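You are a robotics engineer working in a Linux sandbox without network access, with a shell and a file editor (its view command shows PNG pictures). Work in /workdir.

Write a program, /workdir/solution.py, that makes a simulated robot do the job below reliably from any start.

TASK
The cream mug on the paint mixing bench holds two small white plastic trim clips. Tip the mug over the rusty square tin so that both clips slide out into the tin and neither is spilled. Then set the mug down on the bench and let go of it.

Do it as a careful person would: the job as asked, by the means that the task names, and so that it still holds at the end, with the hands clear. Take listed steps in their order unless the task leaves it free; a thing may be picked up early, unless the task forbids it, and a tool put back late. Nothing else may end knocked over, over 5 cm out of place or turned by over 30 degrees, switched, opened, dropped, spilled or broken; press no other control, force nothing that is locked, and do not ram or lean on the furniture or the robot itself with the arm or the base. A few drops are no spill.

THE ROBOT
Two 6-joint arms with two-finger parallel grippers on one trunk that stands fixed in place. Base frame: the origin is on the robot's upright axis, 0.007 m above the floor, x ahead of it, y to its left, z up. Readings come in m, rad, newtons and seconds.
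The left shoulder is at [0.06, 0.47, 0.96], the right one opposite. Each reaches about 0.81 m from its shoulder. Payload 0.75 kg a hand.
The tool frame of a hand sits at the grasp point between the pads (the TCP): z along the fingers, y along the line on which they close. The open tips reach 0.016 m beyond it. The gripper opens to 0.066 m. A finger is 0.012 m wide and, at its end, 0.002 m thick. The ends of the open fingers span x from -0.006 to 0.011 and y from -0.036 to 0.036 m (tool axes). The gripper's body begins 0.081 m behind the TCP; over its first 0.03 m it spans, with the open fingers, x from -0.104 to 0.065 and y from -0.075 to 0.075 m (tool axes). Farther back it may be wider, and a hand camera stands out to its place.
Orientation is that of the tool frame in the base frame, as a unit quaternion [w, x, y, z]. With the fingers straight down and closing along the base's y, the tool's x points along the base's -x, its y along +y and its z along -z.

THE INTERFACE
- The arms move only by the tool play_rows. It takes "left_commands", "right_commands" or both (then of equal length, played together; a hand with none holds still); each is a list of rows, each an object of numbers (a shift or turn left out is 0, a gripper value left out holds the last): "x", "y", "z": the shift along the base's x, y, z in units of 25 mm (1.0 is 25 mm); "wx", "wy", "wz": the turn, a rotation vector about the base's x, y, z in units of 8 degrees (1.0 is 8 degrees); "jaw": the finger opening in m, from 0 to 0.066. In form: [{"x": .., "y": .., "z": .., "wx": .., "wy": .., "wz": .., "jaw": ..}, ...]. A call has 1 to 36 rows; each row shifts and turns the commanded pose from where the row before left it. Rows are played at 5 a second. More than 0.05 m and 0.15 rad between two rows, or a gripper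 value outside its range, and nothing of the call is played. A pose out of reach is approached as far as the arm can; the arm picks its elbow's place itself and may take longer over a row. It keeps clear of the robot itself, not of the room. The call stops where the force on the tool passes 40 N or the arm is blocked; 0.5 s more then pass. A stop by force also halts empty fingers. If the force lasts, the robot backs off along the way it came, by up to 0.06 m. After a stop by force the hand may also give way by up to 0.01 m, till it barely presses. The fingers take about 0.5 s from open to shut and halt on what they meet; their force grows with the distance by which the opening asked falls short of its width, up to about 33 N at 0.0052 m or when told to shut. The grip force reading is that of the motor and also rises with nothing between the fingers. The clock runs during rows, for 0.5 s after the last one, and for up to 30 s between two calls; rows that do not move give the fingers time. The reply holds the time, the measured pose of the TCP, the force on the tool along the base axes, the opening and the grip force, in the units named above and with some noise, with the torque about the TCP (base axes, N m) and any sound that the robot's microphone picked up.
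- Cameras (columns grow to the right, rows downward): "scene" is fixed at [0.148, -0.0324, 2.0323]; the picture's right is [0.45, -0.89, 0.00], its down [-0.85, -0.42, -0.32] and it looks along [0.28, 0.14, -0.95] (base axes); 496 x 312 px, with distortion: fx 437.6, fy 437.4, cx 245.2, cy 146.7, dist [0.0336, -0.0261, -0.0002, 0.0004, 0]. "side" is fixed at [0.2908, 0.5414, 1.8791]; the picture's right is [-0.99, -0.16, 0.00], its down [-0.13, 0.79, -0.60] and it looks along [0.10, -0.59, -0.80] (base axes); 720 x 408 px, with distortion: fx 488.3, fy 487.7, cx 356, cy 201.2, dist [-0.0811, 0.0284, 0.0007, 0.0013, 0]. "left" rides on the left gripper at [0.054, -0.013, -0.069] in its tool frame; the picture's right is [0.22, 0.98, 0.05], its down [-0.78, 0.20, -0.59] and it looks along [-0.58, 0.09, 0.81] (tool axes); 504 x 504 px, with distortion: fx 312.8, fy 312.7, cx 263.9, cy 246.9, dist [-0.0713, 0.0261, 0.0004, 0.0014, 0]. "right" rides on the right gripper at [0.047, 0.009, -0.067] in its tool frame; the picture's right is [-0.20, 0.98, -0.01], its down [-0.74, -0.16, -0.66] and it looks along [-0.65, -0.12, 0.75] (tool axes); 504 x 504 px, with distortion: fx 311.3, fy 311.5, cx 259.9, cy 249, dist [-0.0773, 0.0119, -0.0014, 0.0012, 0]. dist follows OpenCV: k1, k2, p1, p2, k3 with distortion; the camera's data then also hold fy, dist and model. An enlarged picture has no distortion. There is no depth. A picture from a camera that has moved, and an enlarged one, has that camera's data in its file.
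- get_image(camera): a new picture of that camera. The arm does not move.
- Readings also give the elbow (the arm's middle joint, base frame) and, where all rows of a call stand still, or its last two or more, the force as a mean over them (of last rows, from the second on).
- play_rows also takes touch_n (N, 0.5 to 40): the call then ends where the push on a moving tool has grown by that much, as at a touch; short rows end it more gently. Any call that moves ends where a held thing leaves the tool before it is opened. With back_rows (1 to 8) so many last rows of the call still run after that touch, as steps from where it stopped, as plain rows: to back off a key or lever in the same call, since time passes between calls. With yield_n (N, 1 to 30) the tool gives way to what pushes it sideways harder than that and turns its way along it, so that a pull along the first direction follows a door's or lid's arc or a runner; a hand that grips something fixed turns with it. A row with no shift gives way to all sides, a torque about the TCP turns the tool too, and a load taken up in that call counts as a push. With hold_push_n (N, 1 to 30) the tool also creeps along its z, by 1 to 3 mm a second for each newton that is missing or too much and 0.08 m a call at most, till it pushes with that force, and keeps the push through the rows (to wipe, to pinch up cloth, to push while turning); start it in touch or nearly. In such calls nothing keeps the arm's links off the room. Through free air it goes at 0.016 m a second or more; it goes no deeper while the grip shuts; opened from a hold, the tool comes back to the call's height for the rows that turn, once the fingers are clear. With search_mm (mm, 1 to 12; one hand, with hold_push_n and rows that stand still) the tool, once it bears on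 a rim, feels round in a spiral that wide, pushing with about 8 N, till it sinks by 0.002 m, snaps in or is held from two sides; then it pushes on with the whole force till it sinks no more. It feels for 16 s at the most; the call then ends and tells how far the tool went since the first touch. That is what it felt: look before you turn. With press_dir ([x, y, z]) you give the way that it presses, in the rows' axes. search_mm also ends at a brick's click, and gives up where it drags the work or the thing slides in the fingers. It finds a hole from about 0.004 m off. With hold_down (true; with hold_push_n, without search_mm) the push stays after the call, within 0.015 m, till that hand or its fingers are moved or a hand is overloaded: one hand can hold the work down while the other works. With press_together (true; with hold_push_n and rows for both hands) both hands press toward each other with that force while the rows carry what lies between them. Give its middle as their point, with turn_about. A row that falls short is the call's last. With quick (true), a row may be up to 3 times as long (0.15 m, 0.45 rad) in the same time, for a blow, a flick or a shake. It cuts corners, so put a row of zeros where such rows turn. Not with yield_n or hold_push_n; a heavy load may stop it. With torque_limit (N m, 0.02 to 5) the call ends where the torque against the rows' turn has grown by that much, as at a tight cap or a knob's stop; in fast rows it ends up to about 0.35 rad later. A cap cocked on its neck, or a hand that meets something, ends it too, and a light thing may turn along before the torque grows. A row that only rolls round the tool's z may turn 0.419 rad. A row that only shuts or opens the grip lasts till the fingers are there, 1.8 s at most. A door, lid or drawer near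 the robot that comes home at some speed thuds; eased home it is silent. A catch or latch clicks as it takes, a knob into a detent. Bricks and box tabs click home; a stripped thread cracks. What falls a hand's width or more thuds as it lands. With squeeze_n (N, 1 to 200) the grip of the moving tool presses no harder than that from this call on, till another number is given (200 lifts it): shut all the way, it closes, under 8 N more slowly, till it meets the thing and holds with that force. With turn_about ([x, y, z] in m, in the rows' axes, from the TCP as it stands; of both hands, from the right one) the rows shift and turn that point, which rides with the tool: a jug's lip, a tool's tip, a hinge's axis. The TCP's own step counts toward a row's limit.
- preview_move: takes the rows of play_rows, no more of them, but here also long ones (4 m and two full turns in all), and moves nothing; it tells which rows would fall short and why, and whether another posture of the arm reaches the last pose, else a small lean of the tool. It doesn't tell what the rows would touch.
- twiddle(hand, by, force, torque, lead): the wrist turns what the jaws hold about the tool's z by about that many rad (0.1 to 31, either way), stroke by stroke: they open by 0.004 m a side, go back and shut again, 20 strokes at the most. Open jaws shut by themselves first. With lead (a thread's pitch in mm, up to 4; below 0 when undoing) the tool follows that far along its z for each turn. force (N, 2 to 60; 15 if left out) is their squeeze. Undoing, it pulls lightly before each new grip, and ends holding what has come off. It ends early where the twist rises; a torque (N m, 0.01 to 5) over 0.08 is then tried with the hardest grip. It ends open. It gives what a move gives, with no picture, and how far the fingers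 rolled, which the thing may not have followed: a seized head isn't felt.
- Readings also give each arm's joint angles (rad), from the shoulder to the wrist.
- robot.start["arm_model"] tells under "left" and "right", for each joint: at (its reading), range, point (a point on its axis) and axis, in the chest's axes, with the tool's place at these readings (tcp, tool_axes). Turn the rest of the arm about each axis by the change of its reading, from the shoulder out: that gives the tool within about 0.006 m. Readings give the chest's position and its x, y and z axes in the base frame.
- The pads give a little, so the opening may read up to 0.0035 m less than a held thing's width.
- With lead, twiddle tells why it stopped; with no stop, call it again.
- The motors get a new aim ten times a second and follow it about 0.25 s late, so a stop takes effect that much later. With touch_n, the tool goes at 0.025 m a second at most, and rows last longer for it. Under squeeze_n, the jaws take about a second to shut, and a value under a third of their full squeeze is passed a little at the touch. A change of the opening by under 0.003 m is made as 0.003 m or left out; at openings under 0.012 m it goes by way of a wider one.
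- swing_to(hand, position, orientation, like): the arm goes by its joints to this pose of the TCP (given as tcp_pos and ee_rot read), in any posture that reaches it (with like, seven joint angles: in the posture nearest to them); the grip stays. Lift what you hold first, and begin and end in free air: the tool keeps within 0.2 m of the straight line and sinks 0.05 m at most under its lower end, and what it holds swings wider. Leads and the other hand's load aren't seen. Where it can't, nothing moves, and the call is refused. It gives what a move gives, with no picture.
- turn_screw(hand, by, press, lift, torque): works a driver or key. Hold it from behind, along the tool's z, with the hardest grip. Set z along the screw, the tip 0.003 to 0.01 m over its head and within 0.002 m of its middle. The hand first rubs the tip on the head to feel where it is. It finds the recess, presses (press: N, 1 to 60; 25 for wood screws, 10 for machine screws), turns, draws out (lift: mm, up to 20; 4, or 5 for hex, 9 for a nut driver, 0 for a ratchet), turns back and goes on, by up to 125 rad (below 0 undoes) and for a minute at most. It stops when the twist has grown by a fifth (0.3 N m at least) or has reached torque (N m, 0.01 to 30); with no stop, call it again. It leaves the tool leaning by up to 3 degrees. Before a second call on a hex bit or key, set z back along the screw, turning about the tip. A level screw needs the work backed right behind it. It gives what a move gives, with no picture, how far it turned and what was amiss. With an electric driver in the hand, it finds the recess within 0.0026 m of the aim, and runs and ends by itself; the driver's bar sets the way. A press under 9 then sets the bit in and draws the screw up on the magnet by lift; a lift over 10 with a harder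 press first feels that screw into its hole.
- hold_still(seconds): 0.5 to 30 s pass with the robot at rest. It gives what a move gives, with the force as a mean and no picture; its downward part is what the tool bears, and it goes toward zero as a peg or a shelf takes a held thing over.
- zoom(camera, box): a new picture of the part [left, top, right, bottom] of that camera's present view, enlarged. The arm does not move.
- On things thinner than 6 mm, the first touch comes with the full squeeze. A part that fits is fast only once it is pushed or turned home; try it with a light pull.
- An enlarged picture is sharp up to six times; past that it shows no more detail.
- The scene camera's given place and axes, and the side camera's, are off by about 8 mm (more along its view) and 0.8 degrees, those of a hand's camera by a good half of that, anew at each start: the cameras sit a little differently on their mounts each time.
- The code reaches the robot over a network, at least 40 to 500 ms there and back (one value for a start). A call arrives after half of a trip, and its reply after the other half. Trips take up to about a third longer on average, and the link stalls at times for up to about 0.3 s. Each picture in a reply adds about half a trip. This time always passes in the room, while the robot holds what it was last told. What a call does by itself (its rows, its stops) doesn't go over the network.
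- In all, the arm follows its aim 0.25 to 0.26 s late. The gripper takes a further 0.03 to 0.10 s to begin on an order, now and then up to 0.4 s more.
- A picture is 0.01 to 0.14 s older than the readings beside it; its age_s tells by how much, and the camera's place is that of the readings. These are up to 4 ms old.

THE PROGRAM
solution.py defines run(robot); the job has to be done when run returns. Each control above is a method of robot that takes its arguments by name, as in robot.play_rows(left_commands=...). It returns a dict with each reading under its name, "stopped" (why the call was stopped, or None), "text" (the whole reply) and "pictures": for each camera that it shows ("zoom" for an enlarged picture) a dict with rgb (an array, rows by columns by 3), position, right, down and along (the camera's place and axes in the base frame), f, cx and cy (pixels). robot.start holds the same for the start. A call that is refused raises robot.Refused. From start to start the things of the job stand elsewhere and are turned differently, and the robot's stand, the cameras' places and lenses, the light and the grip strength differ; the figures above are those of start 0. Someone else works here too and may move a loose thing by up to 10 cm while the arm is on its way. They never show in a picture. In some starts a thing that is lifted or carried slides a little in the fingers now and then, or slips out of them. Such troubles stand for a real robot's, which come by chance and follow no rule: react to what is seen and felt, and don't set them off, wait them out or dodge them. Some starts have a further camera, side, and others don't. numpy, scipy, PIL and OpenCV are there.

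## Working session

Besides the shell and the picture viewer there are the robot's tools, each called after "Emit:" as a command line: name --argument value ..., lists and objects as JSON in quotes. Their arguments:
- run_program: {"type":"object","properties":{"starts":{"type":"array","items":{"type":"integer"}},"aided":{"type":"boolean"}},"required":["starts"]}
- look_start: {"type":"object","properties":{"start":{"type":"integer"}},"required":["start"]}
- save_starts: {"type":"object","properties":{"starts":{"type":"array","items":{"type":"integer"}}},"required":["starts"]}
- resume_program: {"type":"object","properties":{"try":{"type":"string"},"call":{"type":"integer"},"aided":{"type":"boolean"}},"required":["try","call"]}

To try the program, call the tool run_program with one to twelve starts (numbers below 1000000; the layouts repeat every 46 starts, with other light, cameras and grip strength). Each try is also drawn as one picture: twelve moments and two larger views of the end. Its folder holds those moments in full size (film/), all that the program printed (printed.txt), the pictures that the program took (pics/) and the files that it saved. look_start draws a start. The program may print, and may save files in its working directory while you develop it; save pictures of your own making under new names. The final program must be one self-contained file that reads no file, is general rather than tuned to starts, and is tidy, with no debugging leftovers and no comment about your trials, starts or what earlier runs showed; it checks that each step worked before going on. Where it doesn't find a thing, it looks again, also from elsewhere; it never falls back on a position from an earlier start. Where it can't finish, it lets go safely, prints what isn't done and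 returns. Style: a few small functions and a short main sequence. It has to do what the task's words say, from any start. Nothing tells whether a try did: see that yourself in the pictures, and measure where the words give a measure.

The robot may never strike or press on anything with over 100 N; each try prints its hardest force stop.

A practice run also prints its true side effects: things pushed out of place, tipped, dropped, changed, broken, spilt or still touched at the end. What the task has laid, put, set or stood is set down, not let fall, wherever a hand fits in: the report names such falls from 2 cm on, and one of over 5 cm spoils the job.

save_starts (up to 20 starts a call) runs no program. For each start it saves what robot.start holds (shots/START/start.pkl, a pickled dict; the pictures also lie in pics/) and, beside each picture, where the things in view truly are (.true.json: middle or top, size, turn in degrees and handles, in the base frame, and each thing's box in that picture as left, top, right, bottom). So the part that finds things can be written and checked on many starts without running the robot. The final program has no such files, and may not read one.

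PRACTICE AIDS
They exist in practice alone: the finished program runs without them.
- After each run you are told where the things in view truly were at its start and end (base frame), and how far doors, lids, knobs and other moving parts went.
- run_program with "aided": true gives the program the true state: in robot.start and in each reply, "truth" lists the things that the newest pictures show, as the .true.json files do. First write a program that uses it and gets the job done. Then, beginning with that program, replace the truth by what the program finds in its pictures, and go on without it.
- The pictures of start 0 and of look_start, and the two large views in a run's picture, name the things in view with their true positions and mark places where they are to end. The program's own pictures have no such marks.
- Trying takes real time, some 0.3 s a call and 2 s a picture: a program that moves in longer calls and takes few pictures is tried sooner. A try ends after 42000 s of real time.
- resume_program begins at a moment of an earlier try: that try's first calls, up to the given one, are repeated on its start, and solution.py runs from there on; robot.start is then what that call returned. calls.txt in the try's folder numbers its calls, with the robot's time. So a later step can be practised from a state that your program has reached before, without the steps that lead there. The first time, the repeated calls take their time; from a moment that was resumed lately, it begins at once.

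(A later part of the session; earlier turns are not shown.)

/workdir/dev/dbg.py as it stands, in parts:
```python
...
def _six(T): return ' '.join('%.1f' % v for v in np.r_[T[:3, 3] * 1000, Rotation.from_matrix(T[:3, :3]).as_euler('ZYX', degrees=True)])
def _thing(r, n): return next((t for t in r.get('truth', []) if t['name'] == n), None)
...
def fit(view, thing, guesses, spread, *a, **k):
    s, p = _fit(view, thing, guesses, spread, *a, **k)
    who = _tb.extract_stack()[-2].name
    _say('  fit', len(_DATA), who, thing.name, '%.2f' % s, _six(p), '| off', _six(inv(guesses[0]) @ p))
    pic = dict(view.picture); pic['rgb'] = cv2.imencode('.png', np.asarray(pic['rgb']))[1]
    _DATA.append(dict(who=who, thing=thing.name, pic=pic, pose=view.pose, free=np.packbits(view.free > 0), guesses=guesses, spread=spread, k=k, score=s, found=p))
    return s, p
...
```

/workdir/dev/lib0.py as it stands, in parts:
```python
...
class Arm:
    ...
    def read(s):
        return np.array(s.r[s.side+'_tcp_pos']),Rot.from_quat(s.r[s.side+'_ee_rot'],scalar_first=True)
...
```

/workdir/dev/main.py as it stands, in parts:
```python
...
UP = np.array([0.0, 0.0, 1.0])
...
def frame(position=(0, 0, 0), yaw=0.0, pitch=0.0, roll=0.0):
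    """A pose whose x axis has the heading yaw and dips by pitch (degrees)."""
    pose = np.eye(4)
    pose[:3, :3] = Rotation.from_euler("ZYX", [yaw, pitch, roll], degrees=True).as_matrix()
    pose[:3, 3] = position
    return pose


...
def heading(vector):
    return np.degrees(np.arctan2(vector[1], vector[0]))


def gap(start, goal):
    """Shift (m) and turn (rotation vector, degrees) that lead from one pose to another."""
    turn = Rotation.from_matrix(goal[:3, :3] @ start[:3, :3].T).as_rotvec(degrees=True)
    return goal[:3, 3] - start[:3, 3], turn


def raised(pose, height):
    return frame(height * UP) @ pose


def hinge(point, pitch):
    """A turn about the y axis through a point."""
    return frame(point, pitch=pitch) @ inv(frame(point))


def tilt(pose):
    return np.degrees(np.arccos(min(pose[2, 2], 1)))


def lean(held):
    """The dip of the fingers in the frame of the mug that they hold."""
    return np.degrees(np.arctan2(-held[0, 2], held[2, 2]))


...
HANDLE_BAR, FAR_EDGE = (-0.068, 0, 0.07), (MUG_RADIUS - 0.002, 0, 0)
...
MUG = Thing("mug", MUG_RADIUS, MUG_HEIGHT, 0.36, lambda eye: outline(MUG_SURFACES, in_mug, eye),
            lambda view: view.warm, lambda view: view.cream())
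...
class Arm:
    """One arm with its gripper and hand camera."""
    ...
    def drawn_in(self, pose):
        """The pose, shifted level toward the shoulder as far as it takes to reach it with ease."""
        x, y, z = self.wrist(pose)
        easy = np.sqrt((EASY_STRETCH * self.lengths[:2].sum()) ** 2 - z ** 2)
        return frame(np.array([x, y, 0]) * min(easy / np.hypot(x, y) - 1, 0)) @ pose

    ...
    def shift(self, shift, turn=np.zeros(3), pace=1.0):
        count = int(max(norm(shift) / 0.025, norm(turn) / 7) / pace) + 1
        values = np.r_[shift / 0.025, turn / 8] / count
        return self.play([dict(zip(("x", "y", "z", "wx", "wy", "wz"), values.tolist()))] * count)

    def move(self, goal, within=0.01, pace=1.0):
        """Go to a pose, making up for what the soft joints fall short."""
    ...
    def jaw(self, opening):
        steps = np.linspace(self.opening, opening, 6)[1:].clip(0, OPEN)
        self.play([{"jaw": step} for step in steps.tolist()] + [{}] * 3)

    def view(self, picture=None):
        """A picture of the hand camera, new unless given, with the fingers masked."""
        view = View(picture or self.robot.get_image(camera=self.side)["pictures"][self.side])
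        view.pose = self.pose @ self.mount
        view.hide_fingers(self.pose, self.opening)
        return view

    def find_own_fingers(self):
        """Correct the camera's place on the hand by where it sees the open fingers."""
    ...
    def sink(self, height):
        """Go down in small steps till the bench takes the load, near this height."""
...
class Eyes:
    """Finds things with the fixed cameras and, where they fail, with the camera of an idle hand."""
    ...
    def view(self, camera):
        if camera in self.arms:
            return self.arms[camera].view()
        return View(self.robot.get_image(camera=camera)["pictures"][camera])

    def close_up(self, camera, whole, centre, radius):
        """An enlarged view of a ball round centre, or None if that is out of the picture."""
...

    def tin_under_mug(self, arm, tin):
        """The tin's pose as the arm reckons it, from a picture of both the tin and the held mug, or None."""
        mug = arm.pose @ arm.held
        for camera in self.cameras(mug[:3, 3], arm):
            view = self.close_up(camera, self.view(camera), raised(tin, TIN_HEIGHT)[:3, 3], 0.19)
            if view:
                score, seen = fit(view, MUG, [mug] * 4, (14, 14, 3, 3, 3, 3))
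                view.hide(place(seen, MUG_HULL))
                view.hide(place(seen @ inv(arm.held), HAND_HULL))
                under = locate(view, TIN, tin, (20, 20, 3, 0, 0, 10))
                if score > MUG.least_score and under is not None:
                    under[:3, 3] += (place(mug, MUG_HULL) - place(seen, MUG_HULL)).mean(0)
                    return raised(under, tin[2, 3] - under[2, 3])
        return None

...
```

```bash
cd /workdir; cut -c1-210 runs/013_start17/log.txt | sed -n 5,100p
```

```text
  fit 4 locate tin 0.46 407.6 133.9 893.0 -159.6 0.0 0.0 | off -2.1 1.1 12.6 0.9 0.0 0.0
2.6 r take 1 300.5 -470.2 1158.1 -161.5 89.6 -161.6 w 66.0/0 F 2 st 0.768 ([0.489, -0.12, 0.922], -175.0, 0) 
6.2 r take 15 358.0 -141.5 1057.2 10.8 55.3 -0.8 w 66.0/0 F 13 st 0.733 ([0.489, -0.12, 0.922], -175.0, 0) 
  fit 5 find_own_fingers fingers 0.90 363.4 -145.9 1051.1 10.8 55.3 -0.8 | off 7.6 -5.3 0.1 -0.0 0.0 -0.0
  fit 6 locate mug 0.56 508.2 -125.6 877.9 7.5 -1.2 -3.6 | off 0.3 -12.9 6.3 0.8 -1.2 -3.6
  fit 7 locate mug 0.57 508.1 -125.6 878.0 7.6 -1.2 -3.6 | off -0.0 -0.0 0.0 0.0 -0.0 -0.1
9.5 r take 7 388.1 -137.2 964.6 11.1 28.8 -3.2 w 66.0/0 F 6 st 0.581 ([0.489, -0.12, 0.922], -175.0, 0) 
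10.4 r take 2 386.5 -140.2 957.9 11.3 28.4 -3.5 w 66.0/0 F 6 st 0.571 ([0.489, -0.12, 0.922], -175.0, 0) 
  fit 8 find_own_fingers fingers 0.88 386.5 -140.2 957.9 11.3 28.4 -3.5 | off 0.0 -0.0 0.0 0.0 0.0 -0.0
  fit 9 locate mug 0.66 512.5 -118.2 881.9 6.6 -2.0 -3.8 | off 5.4 6.5 4.2 -1.0 -0.8 -0.2
  fit 10 locate mug 0.65 512.5 -118.2 882.0 6.7 -2.4 -3.7 | off 0.1 0.0 0.1 -0.0 -0.4 0.0
12.9 r take 3 423.7 -126.2 946.3 9.2 28.2 -5.2 w 66.0/0 F 13 st 0.622 ([0.489, -0.12, 0.922], -175.0, 0) 
13.7 r take 1 426.9 -125.7 948.4 8.9 28.4 -5.7 w 66.0/0 F 11 st 0.628 ([0.489, -0.12, 0.922], -175.0, 0) 
14.5 r take 1 426.9 -125.8 948.4 8.7 28.8 -5.8 w 66.0/0 F 9 st 0.630 ([0.489, -0.12, 0.922], -175.0, 0) 
15.2 r take 1 427.3 -125.2 949.5 8.5 28.9 -6.0 w 66.0/0 F 8 st 0.632 ([0.489, -0.12, 0.922], -175.0, 0) 
  fit 11 locate mug 0.61 513.4 -119.7 881.3 6.5 -2.3 -4.1 | off 0.7 -1.5 -0.9 -0.2 0.0 -0.4
  fit 12 locate mug 0.61 513.4 -119.7 881.3 6.5 -2.3 -4.1 | off -0.0 0.0 -0.0 -0.0 0.0 0.0
17.3 r take 3 457.1 -119.0 951.3 9.2 27.4 -4.4 w 66.0/0 F 13 st 0.661 ([0.489, -0.12, 0.922], -175.0, 0) 
18.2 r take 2 460.1 -118.4 945.2 9.3 27.3 -4.2 w 66.0/0 F 11 st 0.662 ([0.489, -0.12, 0.922], -175.0, 0) 
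  fit 13 locate mug 0.61 514.4 -119.9 880.8 6.5 -3.0 -4.3 | off 0.9 -0.3 -0.5 -0.1 -0.7 -0.2
  fit 14 locate mug 0.61 514.3 -119.9 880.8 6.5 -3.0 -4.2 | off -0.0 0.0 0.0 0.0 -0.0 0.0
21.9 r jaw 8 460.9 -117.5 944.5 9.6 27.2 -3.7 w 8.8/28 F 5 st 0.662 ([0.494, -0.115, 0.922], -173.0, 1) 
  fit 15 see_grip mug 0.59 518.8 -114.4 881.1 8.8 -3.3 -4.5 | off 4.1 3.5 1.0 2.1 -0.4 -0.6
23.7 r lift 3 459.5 -119.6 946.6 8.3 29.3 -6.3 w 8.8/28 F 13 st 0.669 ([0.492, -0.116, 0.924], -172.0, 2) 
25.2 r lift 5 461.8 -115.7 974.1 8.5 29.4 -6.3 w 8.6/28 F 13 st 0.687 ([0.493, -0.112, 0.95], -171.0, 4) 
  fit 16 see_grip mug 0.60 514.0 -114.1 905.8 9.7 1.3 -6.1 | off -3.4 2.1 -2.7 1.1 2.3 0.7
27.9 r lift 7 468.2 -110.8 1123.6 9.9 10.4 -0.1 w 13.8/28 F 12 st 0.723 ([0.463, -0.107, 1.06], -156.0, 74) 
  fit 17 see_grip mug 0.42 431.7 -114.8 1021.7 11.2 63.6 2.9 | off -119.3 1.5 -18.3 10.0 81.3 10.1
30.2 r set_down 4 512.6 -111.5 1216.0 11.8 8.4 1.7 w 13.8/29 F 19 st 0.824 ([0.514, -0.103, 1.151], -155.0, 67) 
31.2 r set_down 2 516.9 -108.8 1200.9 11.7 7.8 2.3 w 13.8/28 F 4 st 0.816 ([0.519, -0.1, 1.136], -154.0, 67) 
  fit 18 see_grip mug 0.50 487.8 -109.7 1097.5 12.9 60.6 3.4 | off 1.8 -1.6 3.0 -1.8 -0.5 -0.9
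34.4 r set_down 10 513.9 -110.2 1037.0 12.0 -10.9 -4.8 w 13.8/28 F 3 st 0.685 ([0.533, -0.111, 0.97], -170.0, 54) 
35.1 r sink 1 514.0 -110.9 1033.1 11.9 -11.0 -4.8 w 13.7/28 F 5 st 0.684 ([0.534, -0.112, 0.966], -170.0, 54) 
35.9 r sink 1 514.1 -111.5 1029.7 11.8 -10.9 -4.8 w 13.7/27 F 4 st 0.683 ([0.534, -0.113, 0.963], -170.0, 54) 
36.7 r sink 1 514.5 -111.3 1026.2 11.8 -10.9 -4.8 w 13.7/28 F 4 st 0.683 ([0.534, -0.113, 0.959], -170.0, 54) 
37.5 r sink 1 514.5 -111.1 1022.2 11.8 -10.9 -4.8 w 13.7/28 F 3 st 0.683 ([0.534, -0.112, 0.955], -170.0, 54) 
38.2 r sink 1 514.7 -111.6 1018.5 12.0 -11.0 -4.8 w 13.7/28 F 4 st 0.681 ([0.534, -0.113, 0.951], -170.0, 54) 
39.0 r sink 1 514.9 -111.5 1014.4 12.0 -11.0 -4.8 w 13.7/28 F 4 st 0.682 ([0.535, -0.113, 0.947], -170.0, 54) 
39.8 r sink 1 514.9 -111.7 1010.8 11.8 -11.0 -4.8 w 13.7/28 F 5 st 0.682 ([0.535, -0.113, 0.944], -170.0, 54) 
40.5 r sink 1 514.6 -111.6 1010.3 11.8 -11.5 -4.9 w 13.7/28 F 6 st 0.682 ([0.535, -0.113, 0.943], -170.0, 54) 
41.5 r set_down 2 500.6 -114.9 1008.5 11.3 -8.7 -4.5 w 13.8/28 F 11 st 0.663 ([0.526, -0.115, 0.943], -170.0, 47) 
42.5 r set_down 2 483.1 -116.0 1005.1 11.3 -4.6 -4.1 w 13.9/28 F 9 st 0.643 ([0.516, -0.116, 0.942], -171.0, 38) 
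43.5 r set_down 2 467.3 -117.8 998.6 11.1 -0.3 -4.0 w 13.9/28 F 10 st 0.627 ([0.506, -0.117, 0.94], -172.0, 29) 
44.4 r set_down 2 455.5 -124.3 972.4 10.0 6.4 -3.8 w 13.9/28 F 3 st 0.613 ([0.507, -0.119, 0.927], -170.0, 7) 
45.4 r set_down 2 446.8 -125.9 958.8 9.5 10.2 -4.3 w 13.8/28 F 9 st 0.608 ([0.502, -0.12, 0.923], -171.0, 4) 
  fit 19 see_grip mug 0.68 529.4 -117.3 885.1 10.2 -6.9 -4.6 | off 27.3 0.8 116.0 2.3 -69.9 -1.8
48.4 r jaw 8 444.0 -128.2 950.7 9.4 12.0 -4.2 w 65.8/0 F 2 st 0.603 ([0.506, -0.12, 0.922], -171.0, 0) 
50.0 r retire 5 378.9 -138.5 964.6 9.4 12.7 -5.0 w 65.8/0 F 15 st 0.543 ([0.506, -0.12, 0.922], -171.0, 0) 
51.9 r retire 7 374.4 -139.5 1101.5 8.8 58.7 0.2 w 65.8/0 F 15 st 0.811 ([0.506, -0.12, 0.922], -171.0, 0) 
55.3 r retire 14 307.5 -467.9 1157.1 171.6 88.4 172.1 w 65.8/0 F 9 st 0.777 ([0.506, -0.12, 0.922], -171.0, 0) 
  fit 20 recognise mug 0.40 524.9 -110.3 878.1 0.2 0.0 0.0 | off 4.9 9.7 -1.9 0.2 0.0 0.0
  fit 21 locate mug 0.43 523.2 -111.5 870.7 11.5 0.0 0.0 | off -1.7 -1.2 -7.4 11.2 0.0 0.0
  fit 22 locate mug 0.43 523.2 -111.7 869.0 11.7 0.0 0.0 | off -0.0 -0.2 -1.7 0.2 0.0 0.0
  fit 23 recognise tin 0.49 405.3 134.1 881.2 -160.6 0.0 0.0 | off -24.7 -5.9 1.2 -160.6 0.0 0.0
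  fit 24 locate tin 0.44 408.0 134.2 890.0 -160.2 0.0 0.0 | off -2.5 0.8 8.8 0.4 0.0 0.0
58.0 r take 1 301.6 -470.8 1160.3 143.2 89.4 143.0 w 65.8/0 F 15 st 0.772 ([0.506, -0.12, 0.922], -171.0, 0) 
61.4 r take 14 374.2 -153.5 1057.4 15.4 54.4 -1.1 w 65.8/0 F 12 st 0.719 ([0.506, -0.12, 0.922], -171.0, 0) 
  fit 25 find_own_fingers fingers 0.88 374.3 -153.5 1057.3 15.4 54.4 -1.1 | off 0.1 0.0 0.0 0.0 0.0 -0.0
  fit 26 locate mug 0.61 524.1 -123.4 877.7 11.9 -1.1 -3.6 | off -1.5 -11.6 8.7 0.3 -1.1 -3.6
  fit 27 locate mug 0.62 524.2 -123.4 877.7 11.9 -1.1 -3.6 | off 0.1 -0.1 -0.0 -0.0 -0.0 -0.0
64.6 r take 7 407.0 -145.0 963.3 15.0 28.9 -3.5 w 65.8/0 F 6 st 0.571 ([0.506, -0.12, 0.922], -171.0, 0) 
65.4 r take 1 405.4 -146.7 957.8 15.3 28.7 -3.8 w 65.8/0 F 6 st 0.564 ([0.506, -0.12, 0.922], -171.0, 0) 
  fit 28 find_own_fingers fingers 0.88 405.4 -146.7 957.8 15.3 28.7 -3.8 | off -0.0 -0.0 0.0 0.0 0.0 0.0
  fit 29 locate mug 0.68 529.2 -117.4 881.7 10.8 -1.7 -4.0 | off 6.2 4.6 4.2 -1.1 -0.5 -0.4
  fit 30 locate mug 0.68 529.2 -117.4 881.7 10.8 -1.7 -4.0 | off 0.0 -0.0 0.0 -0.0 -0.0 -0.0
67.6 r take 3 439.5 -132.0 946.1 13.2 28.5 -5.4 w 65.8/0 F 14 st 0.615 ([0.506, -0.12, 0.922], -171.0, 0) 
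68.6 r take 2 444.4 -129.0 951.3 13.1 28.5 -5.5 w 65.8/0 F 12 st 0.626 ([0.506, -0.12, 0.922], -171.0, 0) 
  fit 31 locate mug 0.64 529.8 -118.1 880.8 10.7 -1.7 -4.3 | off 0.3 -0.7 -1.0 -0.2 0.0 -0.3
  fit 32 locate mug 0.64 529.8 -118.1 880.8 10.7 -1.7 -4.3 | off 0.0 0.0 -0.0 0.0 -0.0 0.0
70.5 r take 3 475.0 -123.7 944.2 13.0 28.9 -5.1 w 65.8/0 F 13 st 0.662 ([0.506, -0.12, 0.922], -171.0, 0) 
71.3 r take 1 477.7 -120.8 944.0 13.0 28.8 -5.1 w 65.8/0 F 13 st 0.667 ([0.506, -0.12, 0.922], -171.0, 0) 
  fit 33 locate mug 0.61 530.7 -118.8 879.9 10.5 -2.5 -4.4 | off 0.8 -0.8 -1.0 -0.2 -0.8 -0.1
  fit 34 locate mug 0.61 530.7 -118.8 879.9 10.5 -2.5 -4.3 | off -0.0 0.0 0.0 0.0 0.0 0.0
74.2 r jaw 8 478.3 -120.0 944.1 13.3 28.7 -4.5 w 8.9/28 F 7 st 0.668 ([0.51, -0.115, 0.922], -169.0, 1) 
  fit 35 see_grip mug 0.57 534.9 -113.7 880.4 12.9 -2.4 -5.4 | off 4.3 2.9 0.5 2.5 -0.0 -1.5
76.0 r lift 3 477.1 -121.8 947.0 12.3 31.2 -6.7 w 8.9/28 F 13 st 0.676 ([0.509, -0.116, 0.925], -168.0, 3) 
77.5 r lift 5 479.5 -118.5 972.1 12.4 31.4 -6.6 w 10.6/28 F 12 st 0.693 ([0.509, -0.113, 0.938], -169.0, 10) 
  fit 36 see_grip mug 0.61 524.3 -116.9 892.3 12.2 9.1 -6.5 | off -9.5 1.7 -13.7 0.2 8.9 0.8
80.4 r lift 7 484.5 -115.1 1105.8 13.7 12.8 -1.2 w 0.0/22 F 3 st 0.713 ([0.167, -0.145, 0.103], -136.0, 157) STOP stopped in row 6 (right hand): the held thing left the tool; the comma heard: thud, thud, thud
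83.6 r jaw 8 484.4 -115.2 1105.5 13.7 13.0 -1.1 w 66.0/0 F 2 st 0.713 ([0.116, -0.412, 0.025], -162.0, 89) 
85.3 r retire 5 422.3 -127.3 1125.0 13.6 13.3 -1.4 w 66.0/0 F 15 st 0.666 ([0.116, -0.412, 0.025], -162.0, 89) 
87.3 r retire 7 414.1 -134.5 1136.8 13.3 58.7 0.3 w 66.0/0 F 19 st 0.876 ([0.116, -0.412, 0.025], -162.0, 89) 
90.8 r retire 15 306.8 -470.3 1157.0 165.8 88.6 166.1 w 66.0/0 F 7 st 0.775 ([0.116, -0.412, 0.025], -162.0, 89) 
  fit 37 recognise mug 0.24 546.2 -546.5 879.4 -55.7 0.0 0.0 | off -3.8 -46.5 -0.6 -55.7 0.0 0.0
  fit 38 locate mug 0.10 549.5 -545.3 878.8 -55.9 0.0 0.0 | off 0.9 3.4 -0.6 -0.2 0.0 0.0
  fit 39 locate mug 0.10 550.0 -545.4 878.5 -55.6 0.0 0.0 | off 0.3 0.3 -0.3 0.4 0.0 0.0
  fit 40 recognise mug 0.09 661.5 -487.7 878.7 110.8 0.0 0.0 | off 1.5 12.3 -1.3 110.8 0.0 0.0
  fit 41 locate mug 0.09 655.6 -497.5 881.6 85.6 0.0 0.0 | off -7.1 9.0 2.8 -25.2 0.0 0.0
  fit 42 recognise tin 0.49 405.6 133.7 880.0 109.4 0.0 0.0 | off -34.4 -16.3 -0.0 109.4 0.0 0.0
  fit 43 locate tin 0.41 408.1 134.3 882.5 109.9 0.0 0.0 | off -0.2 -2.6 2.5 0.5 0.0 0.0
  fit 44 recognise mug 0.17 857.8 486.7 878.5 119.0 0.0 0.0 | off 7.8 -43.3 -1.5 119.0 0.0 0.0
  fit 45 locate mug 0.03 860.0 487.2 878.5 114.3 0.0 0.0 | off -0.7 -2.2 0.1 -4.7 0.0 0.0
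  fit 46 recognise mug 0.33 651.0 201.0 880.1 113.1 0.0 0.0 | off 1.0 -19.0 0.1 113.1 0.0 0.0
  fit 47 locate mug 0.24 652.0 197.3 882.8 76.0 0.0 0.0 | off -3.9 0.5 2.7 -37.1 0.0 0.0
  fit 48 recognise tin 0.51 399.8 135.8 880.6 108.9 0.0 0.0 | off -20.2 65.8 0.6 108.9 0.0 0.0
  fit 49 locate tin 0.40 398.8 135.8 877.7 109.2 0.0 0.0 | off 0.4 1.0 -2.8 0.3 0.0 0.0
```

View /workdir/runs/013_start17/film.png

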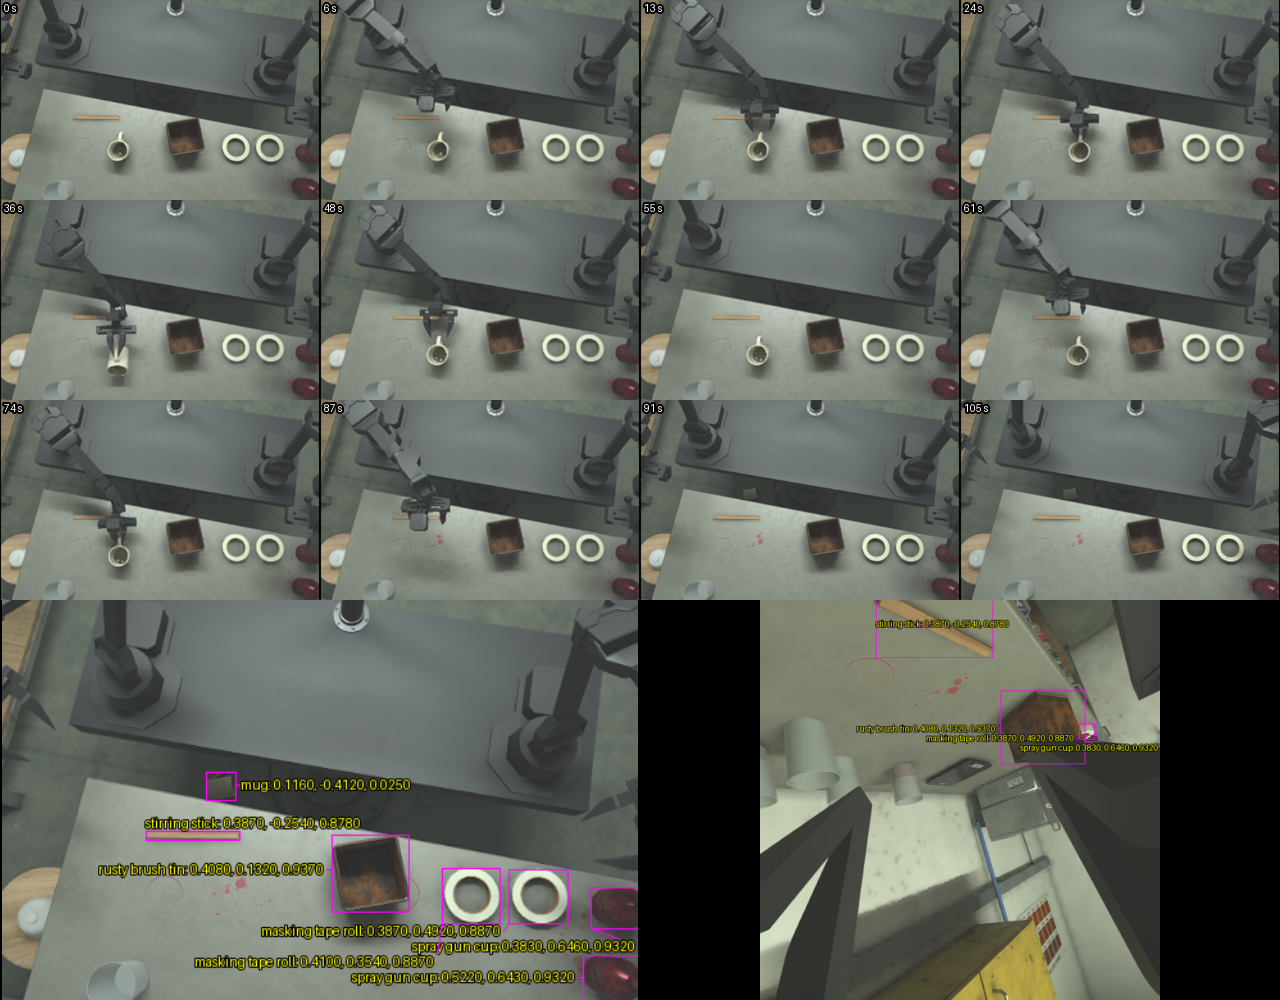

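```bash
cd /workdir && cat > dev/g.py <<'E'
"""grip history and aim of runs"""
import sys,glob,pickle,re; sys.path.insert(0,'dev')
from main import *
for r in sorted(sum([glob.glob('runs/'+a+'*') for a in sys.argv[1:]],[])):
    L=open(r+'/log.txt').read().split('\n'); o=''; hand=None; w=''
    for l in L:
        p=l.split()
        if not p: continue
        if p[0]!='fit':
            try: hand=frame(np.array(p[4:7],float)/1000,*map(float,p[7:10])); w=p[11]; who=p[2]
            except Exception: continue
            if 'STOP' in l: o+=' STOP(%s:%s)'%(who,'left' if 'left the' in l else 'force')
            if 'heard' in l: o+=' [%s %dthud T%s]'%(who,l.count('thud'),(re.findall(r', (\d+)\)',l) or '?')[0])
        else:
            pose=frame(np.array(p[5:8],float)/1000,*map(float,p[8:11]))
            if p[2]=='see_grip':
                h=inv(hand)@pose; o+=' %s:%.0f(%s,%s)'%(who[:4],lean(h),p[4][1:],w)
            if p[2]=='tin_under_mug': o+=' <mug %s %s,%s>'%(p[4],p[13],p[14])
    print(r[5:],o,'\n    ',open(r+'/printed.txt').read().replace('\n',' / ')[:400])
E
python3 dev/g.py 013; grep -A1 tin_under runs/013*/log.txt | cut -c1-150; grep clips_in runs/013*/log.txt | grep fit | cut -c1-150; sed -n '/^def run/,/practice/p' runs/009_start17/solution.py | sed -n 18,32p
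```

```text
013_start0  jaw:29(.66,8.4/33) lift:29(.65,8.4/33) lift:27(.72,8.4/33) aim:27(.72,8.4/33) <mug 0.41 -8.1,-8.1> [pour 1thud T117] [pour 1thud T132] pour:30(.60,8.4/33) set_:25(.72,8.4/33) sink:24(.66,8.4/33) 
     
013_start1  jaw:31(.60,8.4/22) lift:31(.65,8.4/22) lift:30(.66,8.4/22) aim:28(.61,8.6/21) <mug 0.46 0.8,19.4> [pour 1thud T121] [pour 1thud T136] pour:29(.59,8.6/22) set_:28(.68,8.6/22) sink:25(.61,8.6/22) 
     
013_start13  jaw:29(.67,8.6/33) lift:30(.69,8.6/33) lift:32(.72,8.6/33) aim:28(.71,8.6/33) <mug 0.55 -13.3,-0.4> [pour 1thud T118] [pour 1thud T133] pour:28(.66,8.6/33) set_:26(.71,8.5/33) sink:23(.67,8.5/33) 
     
013_start14  jaw:27(.66,8.4/33) lift:30(.65,8.4/33) lift:31(.73,8.4/33) aim:29(.66,8.4/33) <mug 0.41 4.6,1.9> aim:29(.69,8.4/33) <mug 0.42 1.4,0.9> [pour 1thud T113] [pour 1thud T128] pour:29(.58,8.4/33) set_:22(.76,8.6/33) sink:21(.68,8.6/32) 
     
013_start17  jaw:30(.59,8.8/28) lift:28(.60,8.6/28) lift:-53(.42,13.8/28) set_:-53(.50,13.8/28) set_:17(.68,13.8/28) jaw:31(.57,8.9/28) lift:22(.61,10.6/28) STOP(lift:left) [lift 3thud T157] 
     Trouble: the mug has turned in the fingers / Trouble: the mug slipped out of the fingers / Trouble: no camera shows the mug standing on the bench / 
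013_start6  jaw:30(.68,8.5/32) hand:31(.71,8.5/32) sink:31(.64,8.5/33) jaw:30(.60,8.3/33) lift:31(.63,8.3/33) lift:32(.68,8.3/33) aim:31(.66,8.3/33) <mug 0.45 0.1,-3.9> [pour 1thud T120] [pour 1thud T133] pour:32(.59,8.3/33) set_:31(.72,8.3/33) sink:31(.60,8.3/33) 
     
runs/013_start0/log.txt:  fit 19 tin_under_mug mug 0.41 515.2 248.8 1068.7 -27.6 -2.2 56.8 | off -8.1 -8.1 13.3 0.9 3.6 -3.0
runs/013_start0/log.txt-  fit 20 locate tin 0.45 459.2 138.1 870.1 -16.2 0.0 0.0 | off -13.0 -18.4 0.0 0.2 0.0 0.0
--
runs/013_start1/log.txt:  fit 19 tin_under_mug mug 0.46 508.2 -57.4 1102.9 48.4 -5.0 -58.1 | off 0.8 19.4 30.3 -1.2 -0.8 -0.0
runs/013_start1/log.txt-  fit 20 locate tin 0.44 434.0 26.6 903.7 152.3 0.0 0.0 | off 28.9 -14.4 3.8 0.3 0.0 0.0
--
runs/013_start13/log.txt:  fit 19 tin_under_mug mug 0.55 617.5 319.0 1084.4 -16.3 -3.4 54.3 | off -13.3 -0.4 -0.6 -0.5 7.0 -3.9
runs/013_start13/log.txt-  fit 20 locate tin 0.45 588.6 197.4 885.8 120.3 0.0 0.0 | off 0.6 6.8 3.5 0.1 0.0 0.0
--
runs/013_start14/log.txt:  fit 21 tin_under_mug mug 0.41 504.1 66.8 1079.9 60.5 -3.7 -49.2 | off 4.6 1.9 -9.9 -0.2 3.9 7.0
runs/013_start14/log.txt-  fit 22 locate tin 0.34 383.2 118.5 880.2 21.3 0.0 0.0 | off -9.5 1.0 -0.5 -0.3 0.0 0.0
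--
runs/013_start14/log.txt:  fit 24 tin_under_mug mug 0.42 479.0 51.0 1070.5 57.0 -2.0 -52.7 | off 1.4 0.9 -10.1 -2.7 4.8 7.1
runs/013_start14/log.txt-  fit 25 locate tin 0.28 391.1 117.5 880.4 18.3 0.0 0.0 | off 20.1 -6.3 -0.3 -3.0 0.0 0.0
--
runs/013_start6/log.txt:  fit 37 tin_under_mug mug 0.45 546.0 261.7 1097.4 -31.9 -4.7 55.4 | off 0.1 -3.9 18.2 -1.0 2.3 -1.2
runs/013_start6/log.txt-  fit 38 locate tin 0.40 487.3 154.2 888.8 2.7 0.0 0.0 | off -13.8 -19.3 3.6 0.4 0.0 0.0
runs/013_start0/log.txt:  fit 29 clips_in tin 0.45 477.8 162.1 868.2 -16.0 0.2 1.0 | off 17.7 31.8 -23.6 0.4 0.2 1.0
runs/013_start0/log.txt:  fit 30 clips_in mug 0.52 492.6 14.3 877.3 -8.0 1.3 3.0 | off 13.1 29.2 -22.5 -1.5 1.3 3.0
runs/013_start1/log.txt:  fit 29 clips_in tin 0.49 442.5 14.0 891.3 -118.1 -1.6 0.7 | off 1.1 21.0 4.1 0.0 -1.6 0.7
runs/013_start1/log.txt:  fit 30 clips_in mug 0.70 549.3 -201.9 889.7 23.0 -1.0 2.8 | off 13.8 -12.5 15.4 -1.5 -1.0 2.8
runs/013_start13/log.txt:  fit 29 clips_in tin 0.50 581.0 211.5 869.8 -149.5 -0.2 -2.5 | off -1.6 -16.6 -17.3 0.2 -0.2 -2.5
runs/013_start13/log.txt:  fit 30 clips_in mug 0.51 592.8 22.1 861.4 -7.4 -1.4 1.3 | off -2.8 15.6 -17.9 3.2 -1.4 1.3
runs/013_start14/log.txt:  fit 34 clips_in tin 0.51 384.3 118.1 860.9 -156.3 -4.6 -4.1 | off 5.1 -0.2 -21.2 1.8 -4.6 -4.1
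runs/013_start14/log.txt:  fit 35 clips_in mug 0.59 494.0 -141.6 882.8 -14.1 1.7 -0.6 | off 18.4 -15.4 4.0 -7.1 1.7 -0.6
runs/013_start6/log.txt:  fit 47 clips_in tin 0.51 493.4 168.3 883.7 -88.1 -0.3 -0.7 | off -13.2 5.6 -2.9 -0.4 -0.3 -0.7
runs/013_start6/log.txt:  fit 48 clips_in mug 0.61 531.8 -26.5 885.9 -10.0 0.1 1.1 | off 5.1 4.3 4.3 -2.4 0.1 1.1
            a.move(approach(a,mug,skew)[step],tol,0.5)
        if home is None: home=mug
        a.held=inv(a.pose)@mug; line=f'{GRIP_PITCH} {70-GRIP[0]*1000:.1f} {65+GRIP[1]*1000:.1f} {skew}: at {_six(inv(a.held))}'
        a.jaw(0)
        def chk(tag):
            nonlocal line
            ok=a.holds_firmly()
            line+=f' | {tag} {int(ok)} w{a.opening*1000:.1f} '+' '.join('%.0f'%float(x) for x in _six(inv(a.held)).split())
        U=frame(a.pose[:3,3]+0.15*UP,heading(a.pose[:3,0]),12); a.move(U,pace=0.5); chk('up')
        if a.held[0,2]<0.05:
            a.move(U@frame(roll=-75)); chk('roll'); a.move(U)
        print(line,'F',a.reply['right_gripper_force'],file=out,flush=True)
        D=home@inv(a.held); p=-np.degrees(np.arcsin(D[2,0]))
        D=home@frame(HANDLE_BAR,pitch=max(14-p,0))@inv(frame(HANDLE_BAR))@inv(a.held)
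        a.move(raised(D,0.03),0.005,0.5); _say('goal',_six(D))
```

```bash
cd /workdir && cp dev/main.py dev/main_v3.py && cat > dev/exp6.py <<'E'

def approach(arm, mug, skew):
    bar = mug @ frame((-0.0695, 0, 0.057), skew)
    return [arm.drawn_in(bar @ frame((-0.08, 0, 0.13), pitch=PITCH + 28))] + [bar @ frame(pitch=PITCH) @ frame((x, 0, 0)) for x in (-0.06, -0.03, DEPTH)]

def run(robot):
    global PITCH, DEPTH
    arms={s:Arm(robot,s) for s in('right','left')}; eyes=Eyes(robot,arms); a=arms['right']; out=open('res.txt','w')
    def truth(): return _thing(a.reply,'mug') or _thing(robot.get_image(camera='side'),'mug') or dict(tilt=99,yaw=0)
    home=None
    for n,(skew,DEPTH) in enumerate([(60,.012),(45,.012),(75,.012),(60,.004),(45,.006),(60,.018),(50,.012)]):
        PITCH=22; m=truth()
        if m['tilt']>5: print('tipped',file=out); return
        mug=frame((*m['centre'][:2],m['foot_top_z'][0]),m['yaw']+180)@frame((0.019,0,0))
        for step,(within,slack) in enumerate(((0.01,15),(0.005,10),(0.002,6),(0.002,4))):
            if step==0 and n: continue
            for look in range(3):
                a.move(approach(a,mug,skew)[step],within,0.5 if step else 1)
                if step<2 and n==0 and look==0: a.find_own_fingers()
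                s,mug=fit(a.view(),MUG,[mug]*3,(slack,slack,.7*slack,2.5,2.5,5))
                if norm(gap(a.pose,approach(a,mug,skew)[step])[0])<(0.003 if step>=2 else 0.03): break
            if step==1: a.jaw(0.026)
        if home is None: home=mug
        a.held=h0=inv(a.pose)@mug; line=f'S{skew} D{DEPTH*1000:.0f} at {_six(inv(a.held))}'; g=a.pose; yaw=heading(g[:3,0])
        a.jaw(0); line+=' F%.0f'%a.reply['right_gripper_force']
        def chk(tag,pic=False):
            nonlocal line
            G=[a.pose@a.held]*2+[a.pose@h0@frame((-0.07,0,0.057),-ph)@frame((0.07,0,-0.057))@hinge((-0.049,0,0.059),th) for th in (25,55) for ph in (0,(90-skew))]
            sc,mm=fit(a.view(),MUG,G,(4,4,4,7,7,7),HANDLE_BAR); a.held=inv(a.pose)@mm; m=truth()
            line+=f'\n    {tag} {sc:.2f} w{a.opening*1000:.1f} '+' '.join('%.0f'%float(x) for x in _six(inv(a.held)).split())+' seen T%.0f Y%.0f true T%d Y%.0f'%(tilt(mm),heading(mm[:3,0]),m['tilt'],(m['yaw']+360)%360-180)
            if pic:
                v=eyes.close_up('side',eyes.view('side'),a.pose[:3,3],0.13); cv2.imwrite(f'side_{n}_{tag}.png',np.asarray(v.picture['rgb'])[...,::-1])
        try:
            chk('shut',n<3)
            a.move(raised(g,0.03),pace=0.5); U=frame(g[:3,3]+0.18*UP,yaw+10,8); a.move(U,0.02); chk('up',n<3)
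            V=frame(U[:3,3]+[0,0.06,0.04],yaw+15,8); r0=Rotation.from_matrix(inv(a.held)[:3,:3]).as_euler('ZYX',True)[2]
            a.move(V@frame(roll=r0+(140 if n>2 else 75)),0.02); chk('roll')
            a.move(U@frame(roll=r0),0.02); chk('back')
            for _ in range(2):
                y,p,r=Rotation.from_matrix(inv(a.held)[:3,:3]).as_euler('ZYX',True)
                D=home@inv(a.held); D=frame(D[:3,3],heading(D[:3,0]),max(p,16),r)
                a.move(raised(D,0.03),0.006,0.7); a.sink(D[2,3]); chk('down')
                if truth()['tilt']<20: break
        except Trouble as e: line+=' TROUBLE %s z=%.0f roll=%s'%(e,(a.pose[2,3]-g[2,3])*1000,_six(a.pose).split()[-1])
        a.held=None; a.jaw(0.026); m0=truth(); a.shift(-0.06*a.pose[:3,0],pace=0.4); m=truth(); a.jaw(0.066)
        print(line,'\n    released',m0.get('centre'),m0['yaw'],m0['tilt'],'->',m.get('centre'),m['yaw'],m['tilt'],file=out,flush=True)
E
cat dev/main.py dev/exp6.py dev/dbg.py > solution.py
```

```text
(no output)
```

Emit:
run_program --starts '[14,17,18]' --aided true

```text
start 14: the program crashed; ended at 67 s after 48 calls; force stops 0; side effects: none; picture: runs/014_start14/film.png
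truly, at the start (base frame, m): mug middle [0.465, -0.142, 0.926], turned 172.0 degrees; rusty brush tin middle [0.397, 0.102, 0.941], turned 112.0 degrees; trim clip middle [0.47, -0.143, 0.894], turned -98.0 degrees; trim clip middle [0.496, -0.147, 0.894], turned -98.0 degrees; masking tape roll middle [0.404, 0.512, 0.891], turned -93.0 degrees; spray gun cup middle [0.409, 0.667, 0.936], turned -107.0 degrees; stirring stick middle [0.41, -0.324, 0.882], turned -73.0 degrees; masking tape roll middle [0.448, 0.336, 0.891], turned -110.0 degrees; mixing cup middle [0.58, -0.328, 0.933], turned -135.0 degrees; spray gun cup middle [0.548, 0.655, 0.936], turned -108.0 degrees; engine enamel tin middle [0.43, 0.811, 0.927], turned -108.0 degrees
truly, at the end (base frame, m): mug middle [0.468, -0.136, 0.926], turned 166.0 degrees; rusty brush tin middle [0.397, 0.102, 0.941], turned 112.0 degrees; trim clip middle [0.507, -0.13, 0.894], turned -156.0 degrees; trim clip middle [0.508, -0.148, 0.894], turned -72.0 degrees; stirring stick middle [0.409, -0.332, 0.882], turned -72.0 degrees; mixing cup middle [0.58, -0.328, 0.933], turned -135.0 degrees; masking tape roll middle [0.404, 0.512, 0.891], turned -93.0 degrees; spray gun cup middle [0.409, 0.667, 0.936], turned -107.0 degrees; masking tape roll middle [0.448, 0.336, 0.891], turned -110.0 degrees; cup of red base coat middle [0.752, -0.032, 0.933], turned -100.0 degrees; spray gun cup middle [0.548, 0.655, 0.936], turned -108.0 degrees; cup of thinner middle [0.8, -0.187, 0.933], turned -94.0 degrees; engine enamel tin middle [0.43, 0.811, 0.927], turned -108.0 degrees
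truly, parts that move: mixing bench right drawer slides from 0 (shut) to 336 (open) mm: 0 at the start, 0 to 0 on the way, 0 at the end; kitchen scale tare button slides from 0 (shut) to 2 (open) mm: -0 at the start, -0 to -0 on the way, -0 at the end
Traceback (most recent call last):
  File "solution.py", line 854, in run
    try: _run(robot)
         ~~~~^^^^^^^
  File "solution.py", line 797, in run
    a.move(approach(a,mug,skew)[step],within,0.5 if step else 1)
    ~~~~~~^^^^^^^^^^^^^^^^^^^^^^^^^^^^^^^^^^^^^^^^^^^^^^^^^^^^^^
  File "solution.py", line 428, in move
    raise Trouble(f"the {self.side} hand did not get to its goal")
<run_path>.Trouble: the right hand did not get to its goal

start 17: the program ran to its end; ended at 111 s after 100 calls; force stops 0; side effects: mug tipped; picture: runs/014_start17/film.png
truly, at the start (base frame, m): mug middle [0.489, -0.12, 0.922], turned -175.0 degrees; rusty brush tin middle [0.408, 0.132, 0.937], turned 20.0 degrees; trim clip middle [0.494, -0.12, 0.89], turned -85.0 degrees; trim clip middle [0.52, -0.118, 0.89], turned -85.0 degrees; masking tape roll middle [0.387, 0.492, 0.887], turned -89.0 degrees; spray gun cup middle [0.383, 0.646, 0.932], turned -103.0 degrees; masking tape roll middle [0.41, 0.354, 0.887], turned -69.0 degrees; stirring stick middle [0.387, -0.254, 0.878], turned -81.0 degrees; spray gun cup middle [0.522, 0.643, 0.932], turned -104.0 degrees; engine enamel tin middle [0.395, 0.791, 0.923], turned -105.0 degrees; gun washer start button middle [0.622, 0.681, 0.944], slid to -0.0 (shut 0.0, open 0.004)
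truly, at the end (base frame, m): mug middle [0.485, -0.088, 0.927], turned -180.0 degrees; rusty brush tin middle [0.408, 0.132, 0.937], turned 20.0 degrees; stirring stick middle [0.387, -0.254, 0.878], turned -81.0 degrees; masking tape roll middle [0.387, 0.492, 0.887], turned -89.0 degrees; spray gun cup middle [0.383, 0.646, 0.932], turned -103.0 degrees; mixing cup middle [0.7, -0.313, 0.929], turned -119.0 degrees; masking tape roll middle [0.41, 0.354, 0.887], turned -69.0 degrees; spray gun cup middle [0.522, 0.643, 0.932], turned -104.0 degrees; engine enamel tin middle [0.395, 0.791, 0.923], turned -105.0 degrees; cup of red base coat middle [0.818, 0.023, 0.929], turned -82.0 degrees; gun washer start button middle [0.622, 0.681, 0.944], slid to -0.0 (shut 0.0, open 0.004)
truly, parts that move: gun washer start button slides from 0 (shut) to 4 (open) mm: -0 at the start, -0 to -0 on the way, -0 at the end; kitchen scale tare button slides from 0 (shut) to 2 (open) mm: -0 at the start, -0 to -0 on the way, -0 at the end

start 18: the program crashed; ended at 68 s after 58 calls; force stops 0; side effects: none; picture: runs/014_start18/film.png
truly, at the start (base frame, m): mug middle [0.498, -0.169, 0.926], turned -174.0 degrees; rusty brush tin middle [0.482, 0.022, 0.941], turned 11.0 degrees; masking tape roll middle [0.369, 0.551, 0.891], turned -88.0 degrees; masking tape roll middle [0.376, 0.38, 0.891], turned -100.0 degrees; stirring stick middle [0.375, -0.299, 0.883], turned -118.0 degrees; spray gun cup middle [0.362, 0.705, 0.936], turned -102.0 degrees; spray gun cup middle [0.501, 0.705, 0.936], turned -103.0 degrees; engine enamel tin middle [0.371, 0.85, 0.928], turned -104.0 degrees
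truly, at the end (base frame, m): mug middle [0.504, -0.176, 0.926], turned 168.0 degrees; rusty brush tin middle [0.482, 0.022, 0.941], turned 11.0 degrees; stirring stick middle [0.375, -0.299, 0.883], turned -118.0 degrees; mixing cup middle [0.663, -0.199, 0.934], turned -81.0 degrees; mixing bench right drawer middle [0.483, -0.079, 0.739], slid to 0.0 (shut 0.0, open 0.336); masking tape roll middle [0.369, 0.551, 0.891], turned -88.0 degrees; masking tape roll middle [0.376, 0.38, 0.891], turned -100.0 degrees; spray gun cup middle [0.362, 0.705, 0.936], turned -102.0 degrees; cup of thinner middle [0.788, -0.122, 0.934], turned -43.0 degrees; spray gun cup middle [0.501, 0.705, 0.936], turned -103.0 degrees; cup of grey primer middle [0.82, -0.315, 0.934], turned -90.0 degrees; engine enamel tin middle [0.371, 0.85, 0.928], turned -104.0 degrees
truly, parts that move: mixing bench right drawer slides from 0 (shut) to 336 (open) mm: 0 at the start, 0 to 0 on the way, 0 at the end
Traceback (most recent call last):
  File "solution.py", line 854, in run
    try: _run(robot)
         ~~~~^^^^^^^
  File "solution.py", line 797, in run
    a.move(approach(a,mug,skew)[step],within,0.5 if step else 1)
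    ~~~~~~^^^^^^^^^^^^^^^^^^^^^^^^^^^^^^^^^^^^^^^^^^^^^^^^^^^^^^
  File "solution.py", line 428, in move
    raise Trouble(f"the {self.side} hand did not get to its goal")
<run_path>.Trouble: the right hand did not get to its goal
```

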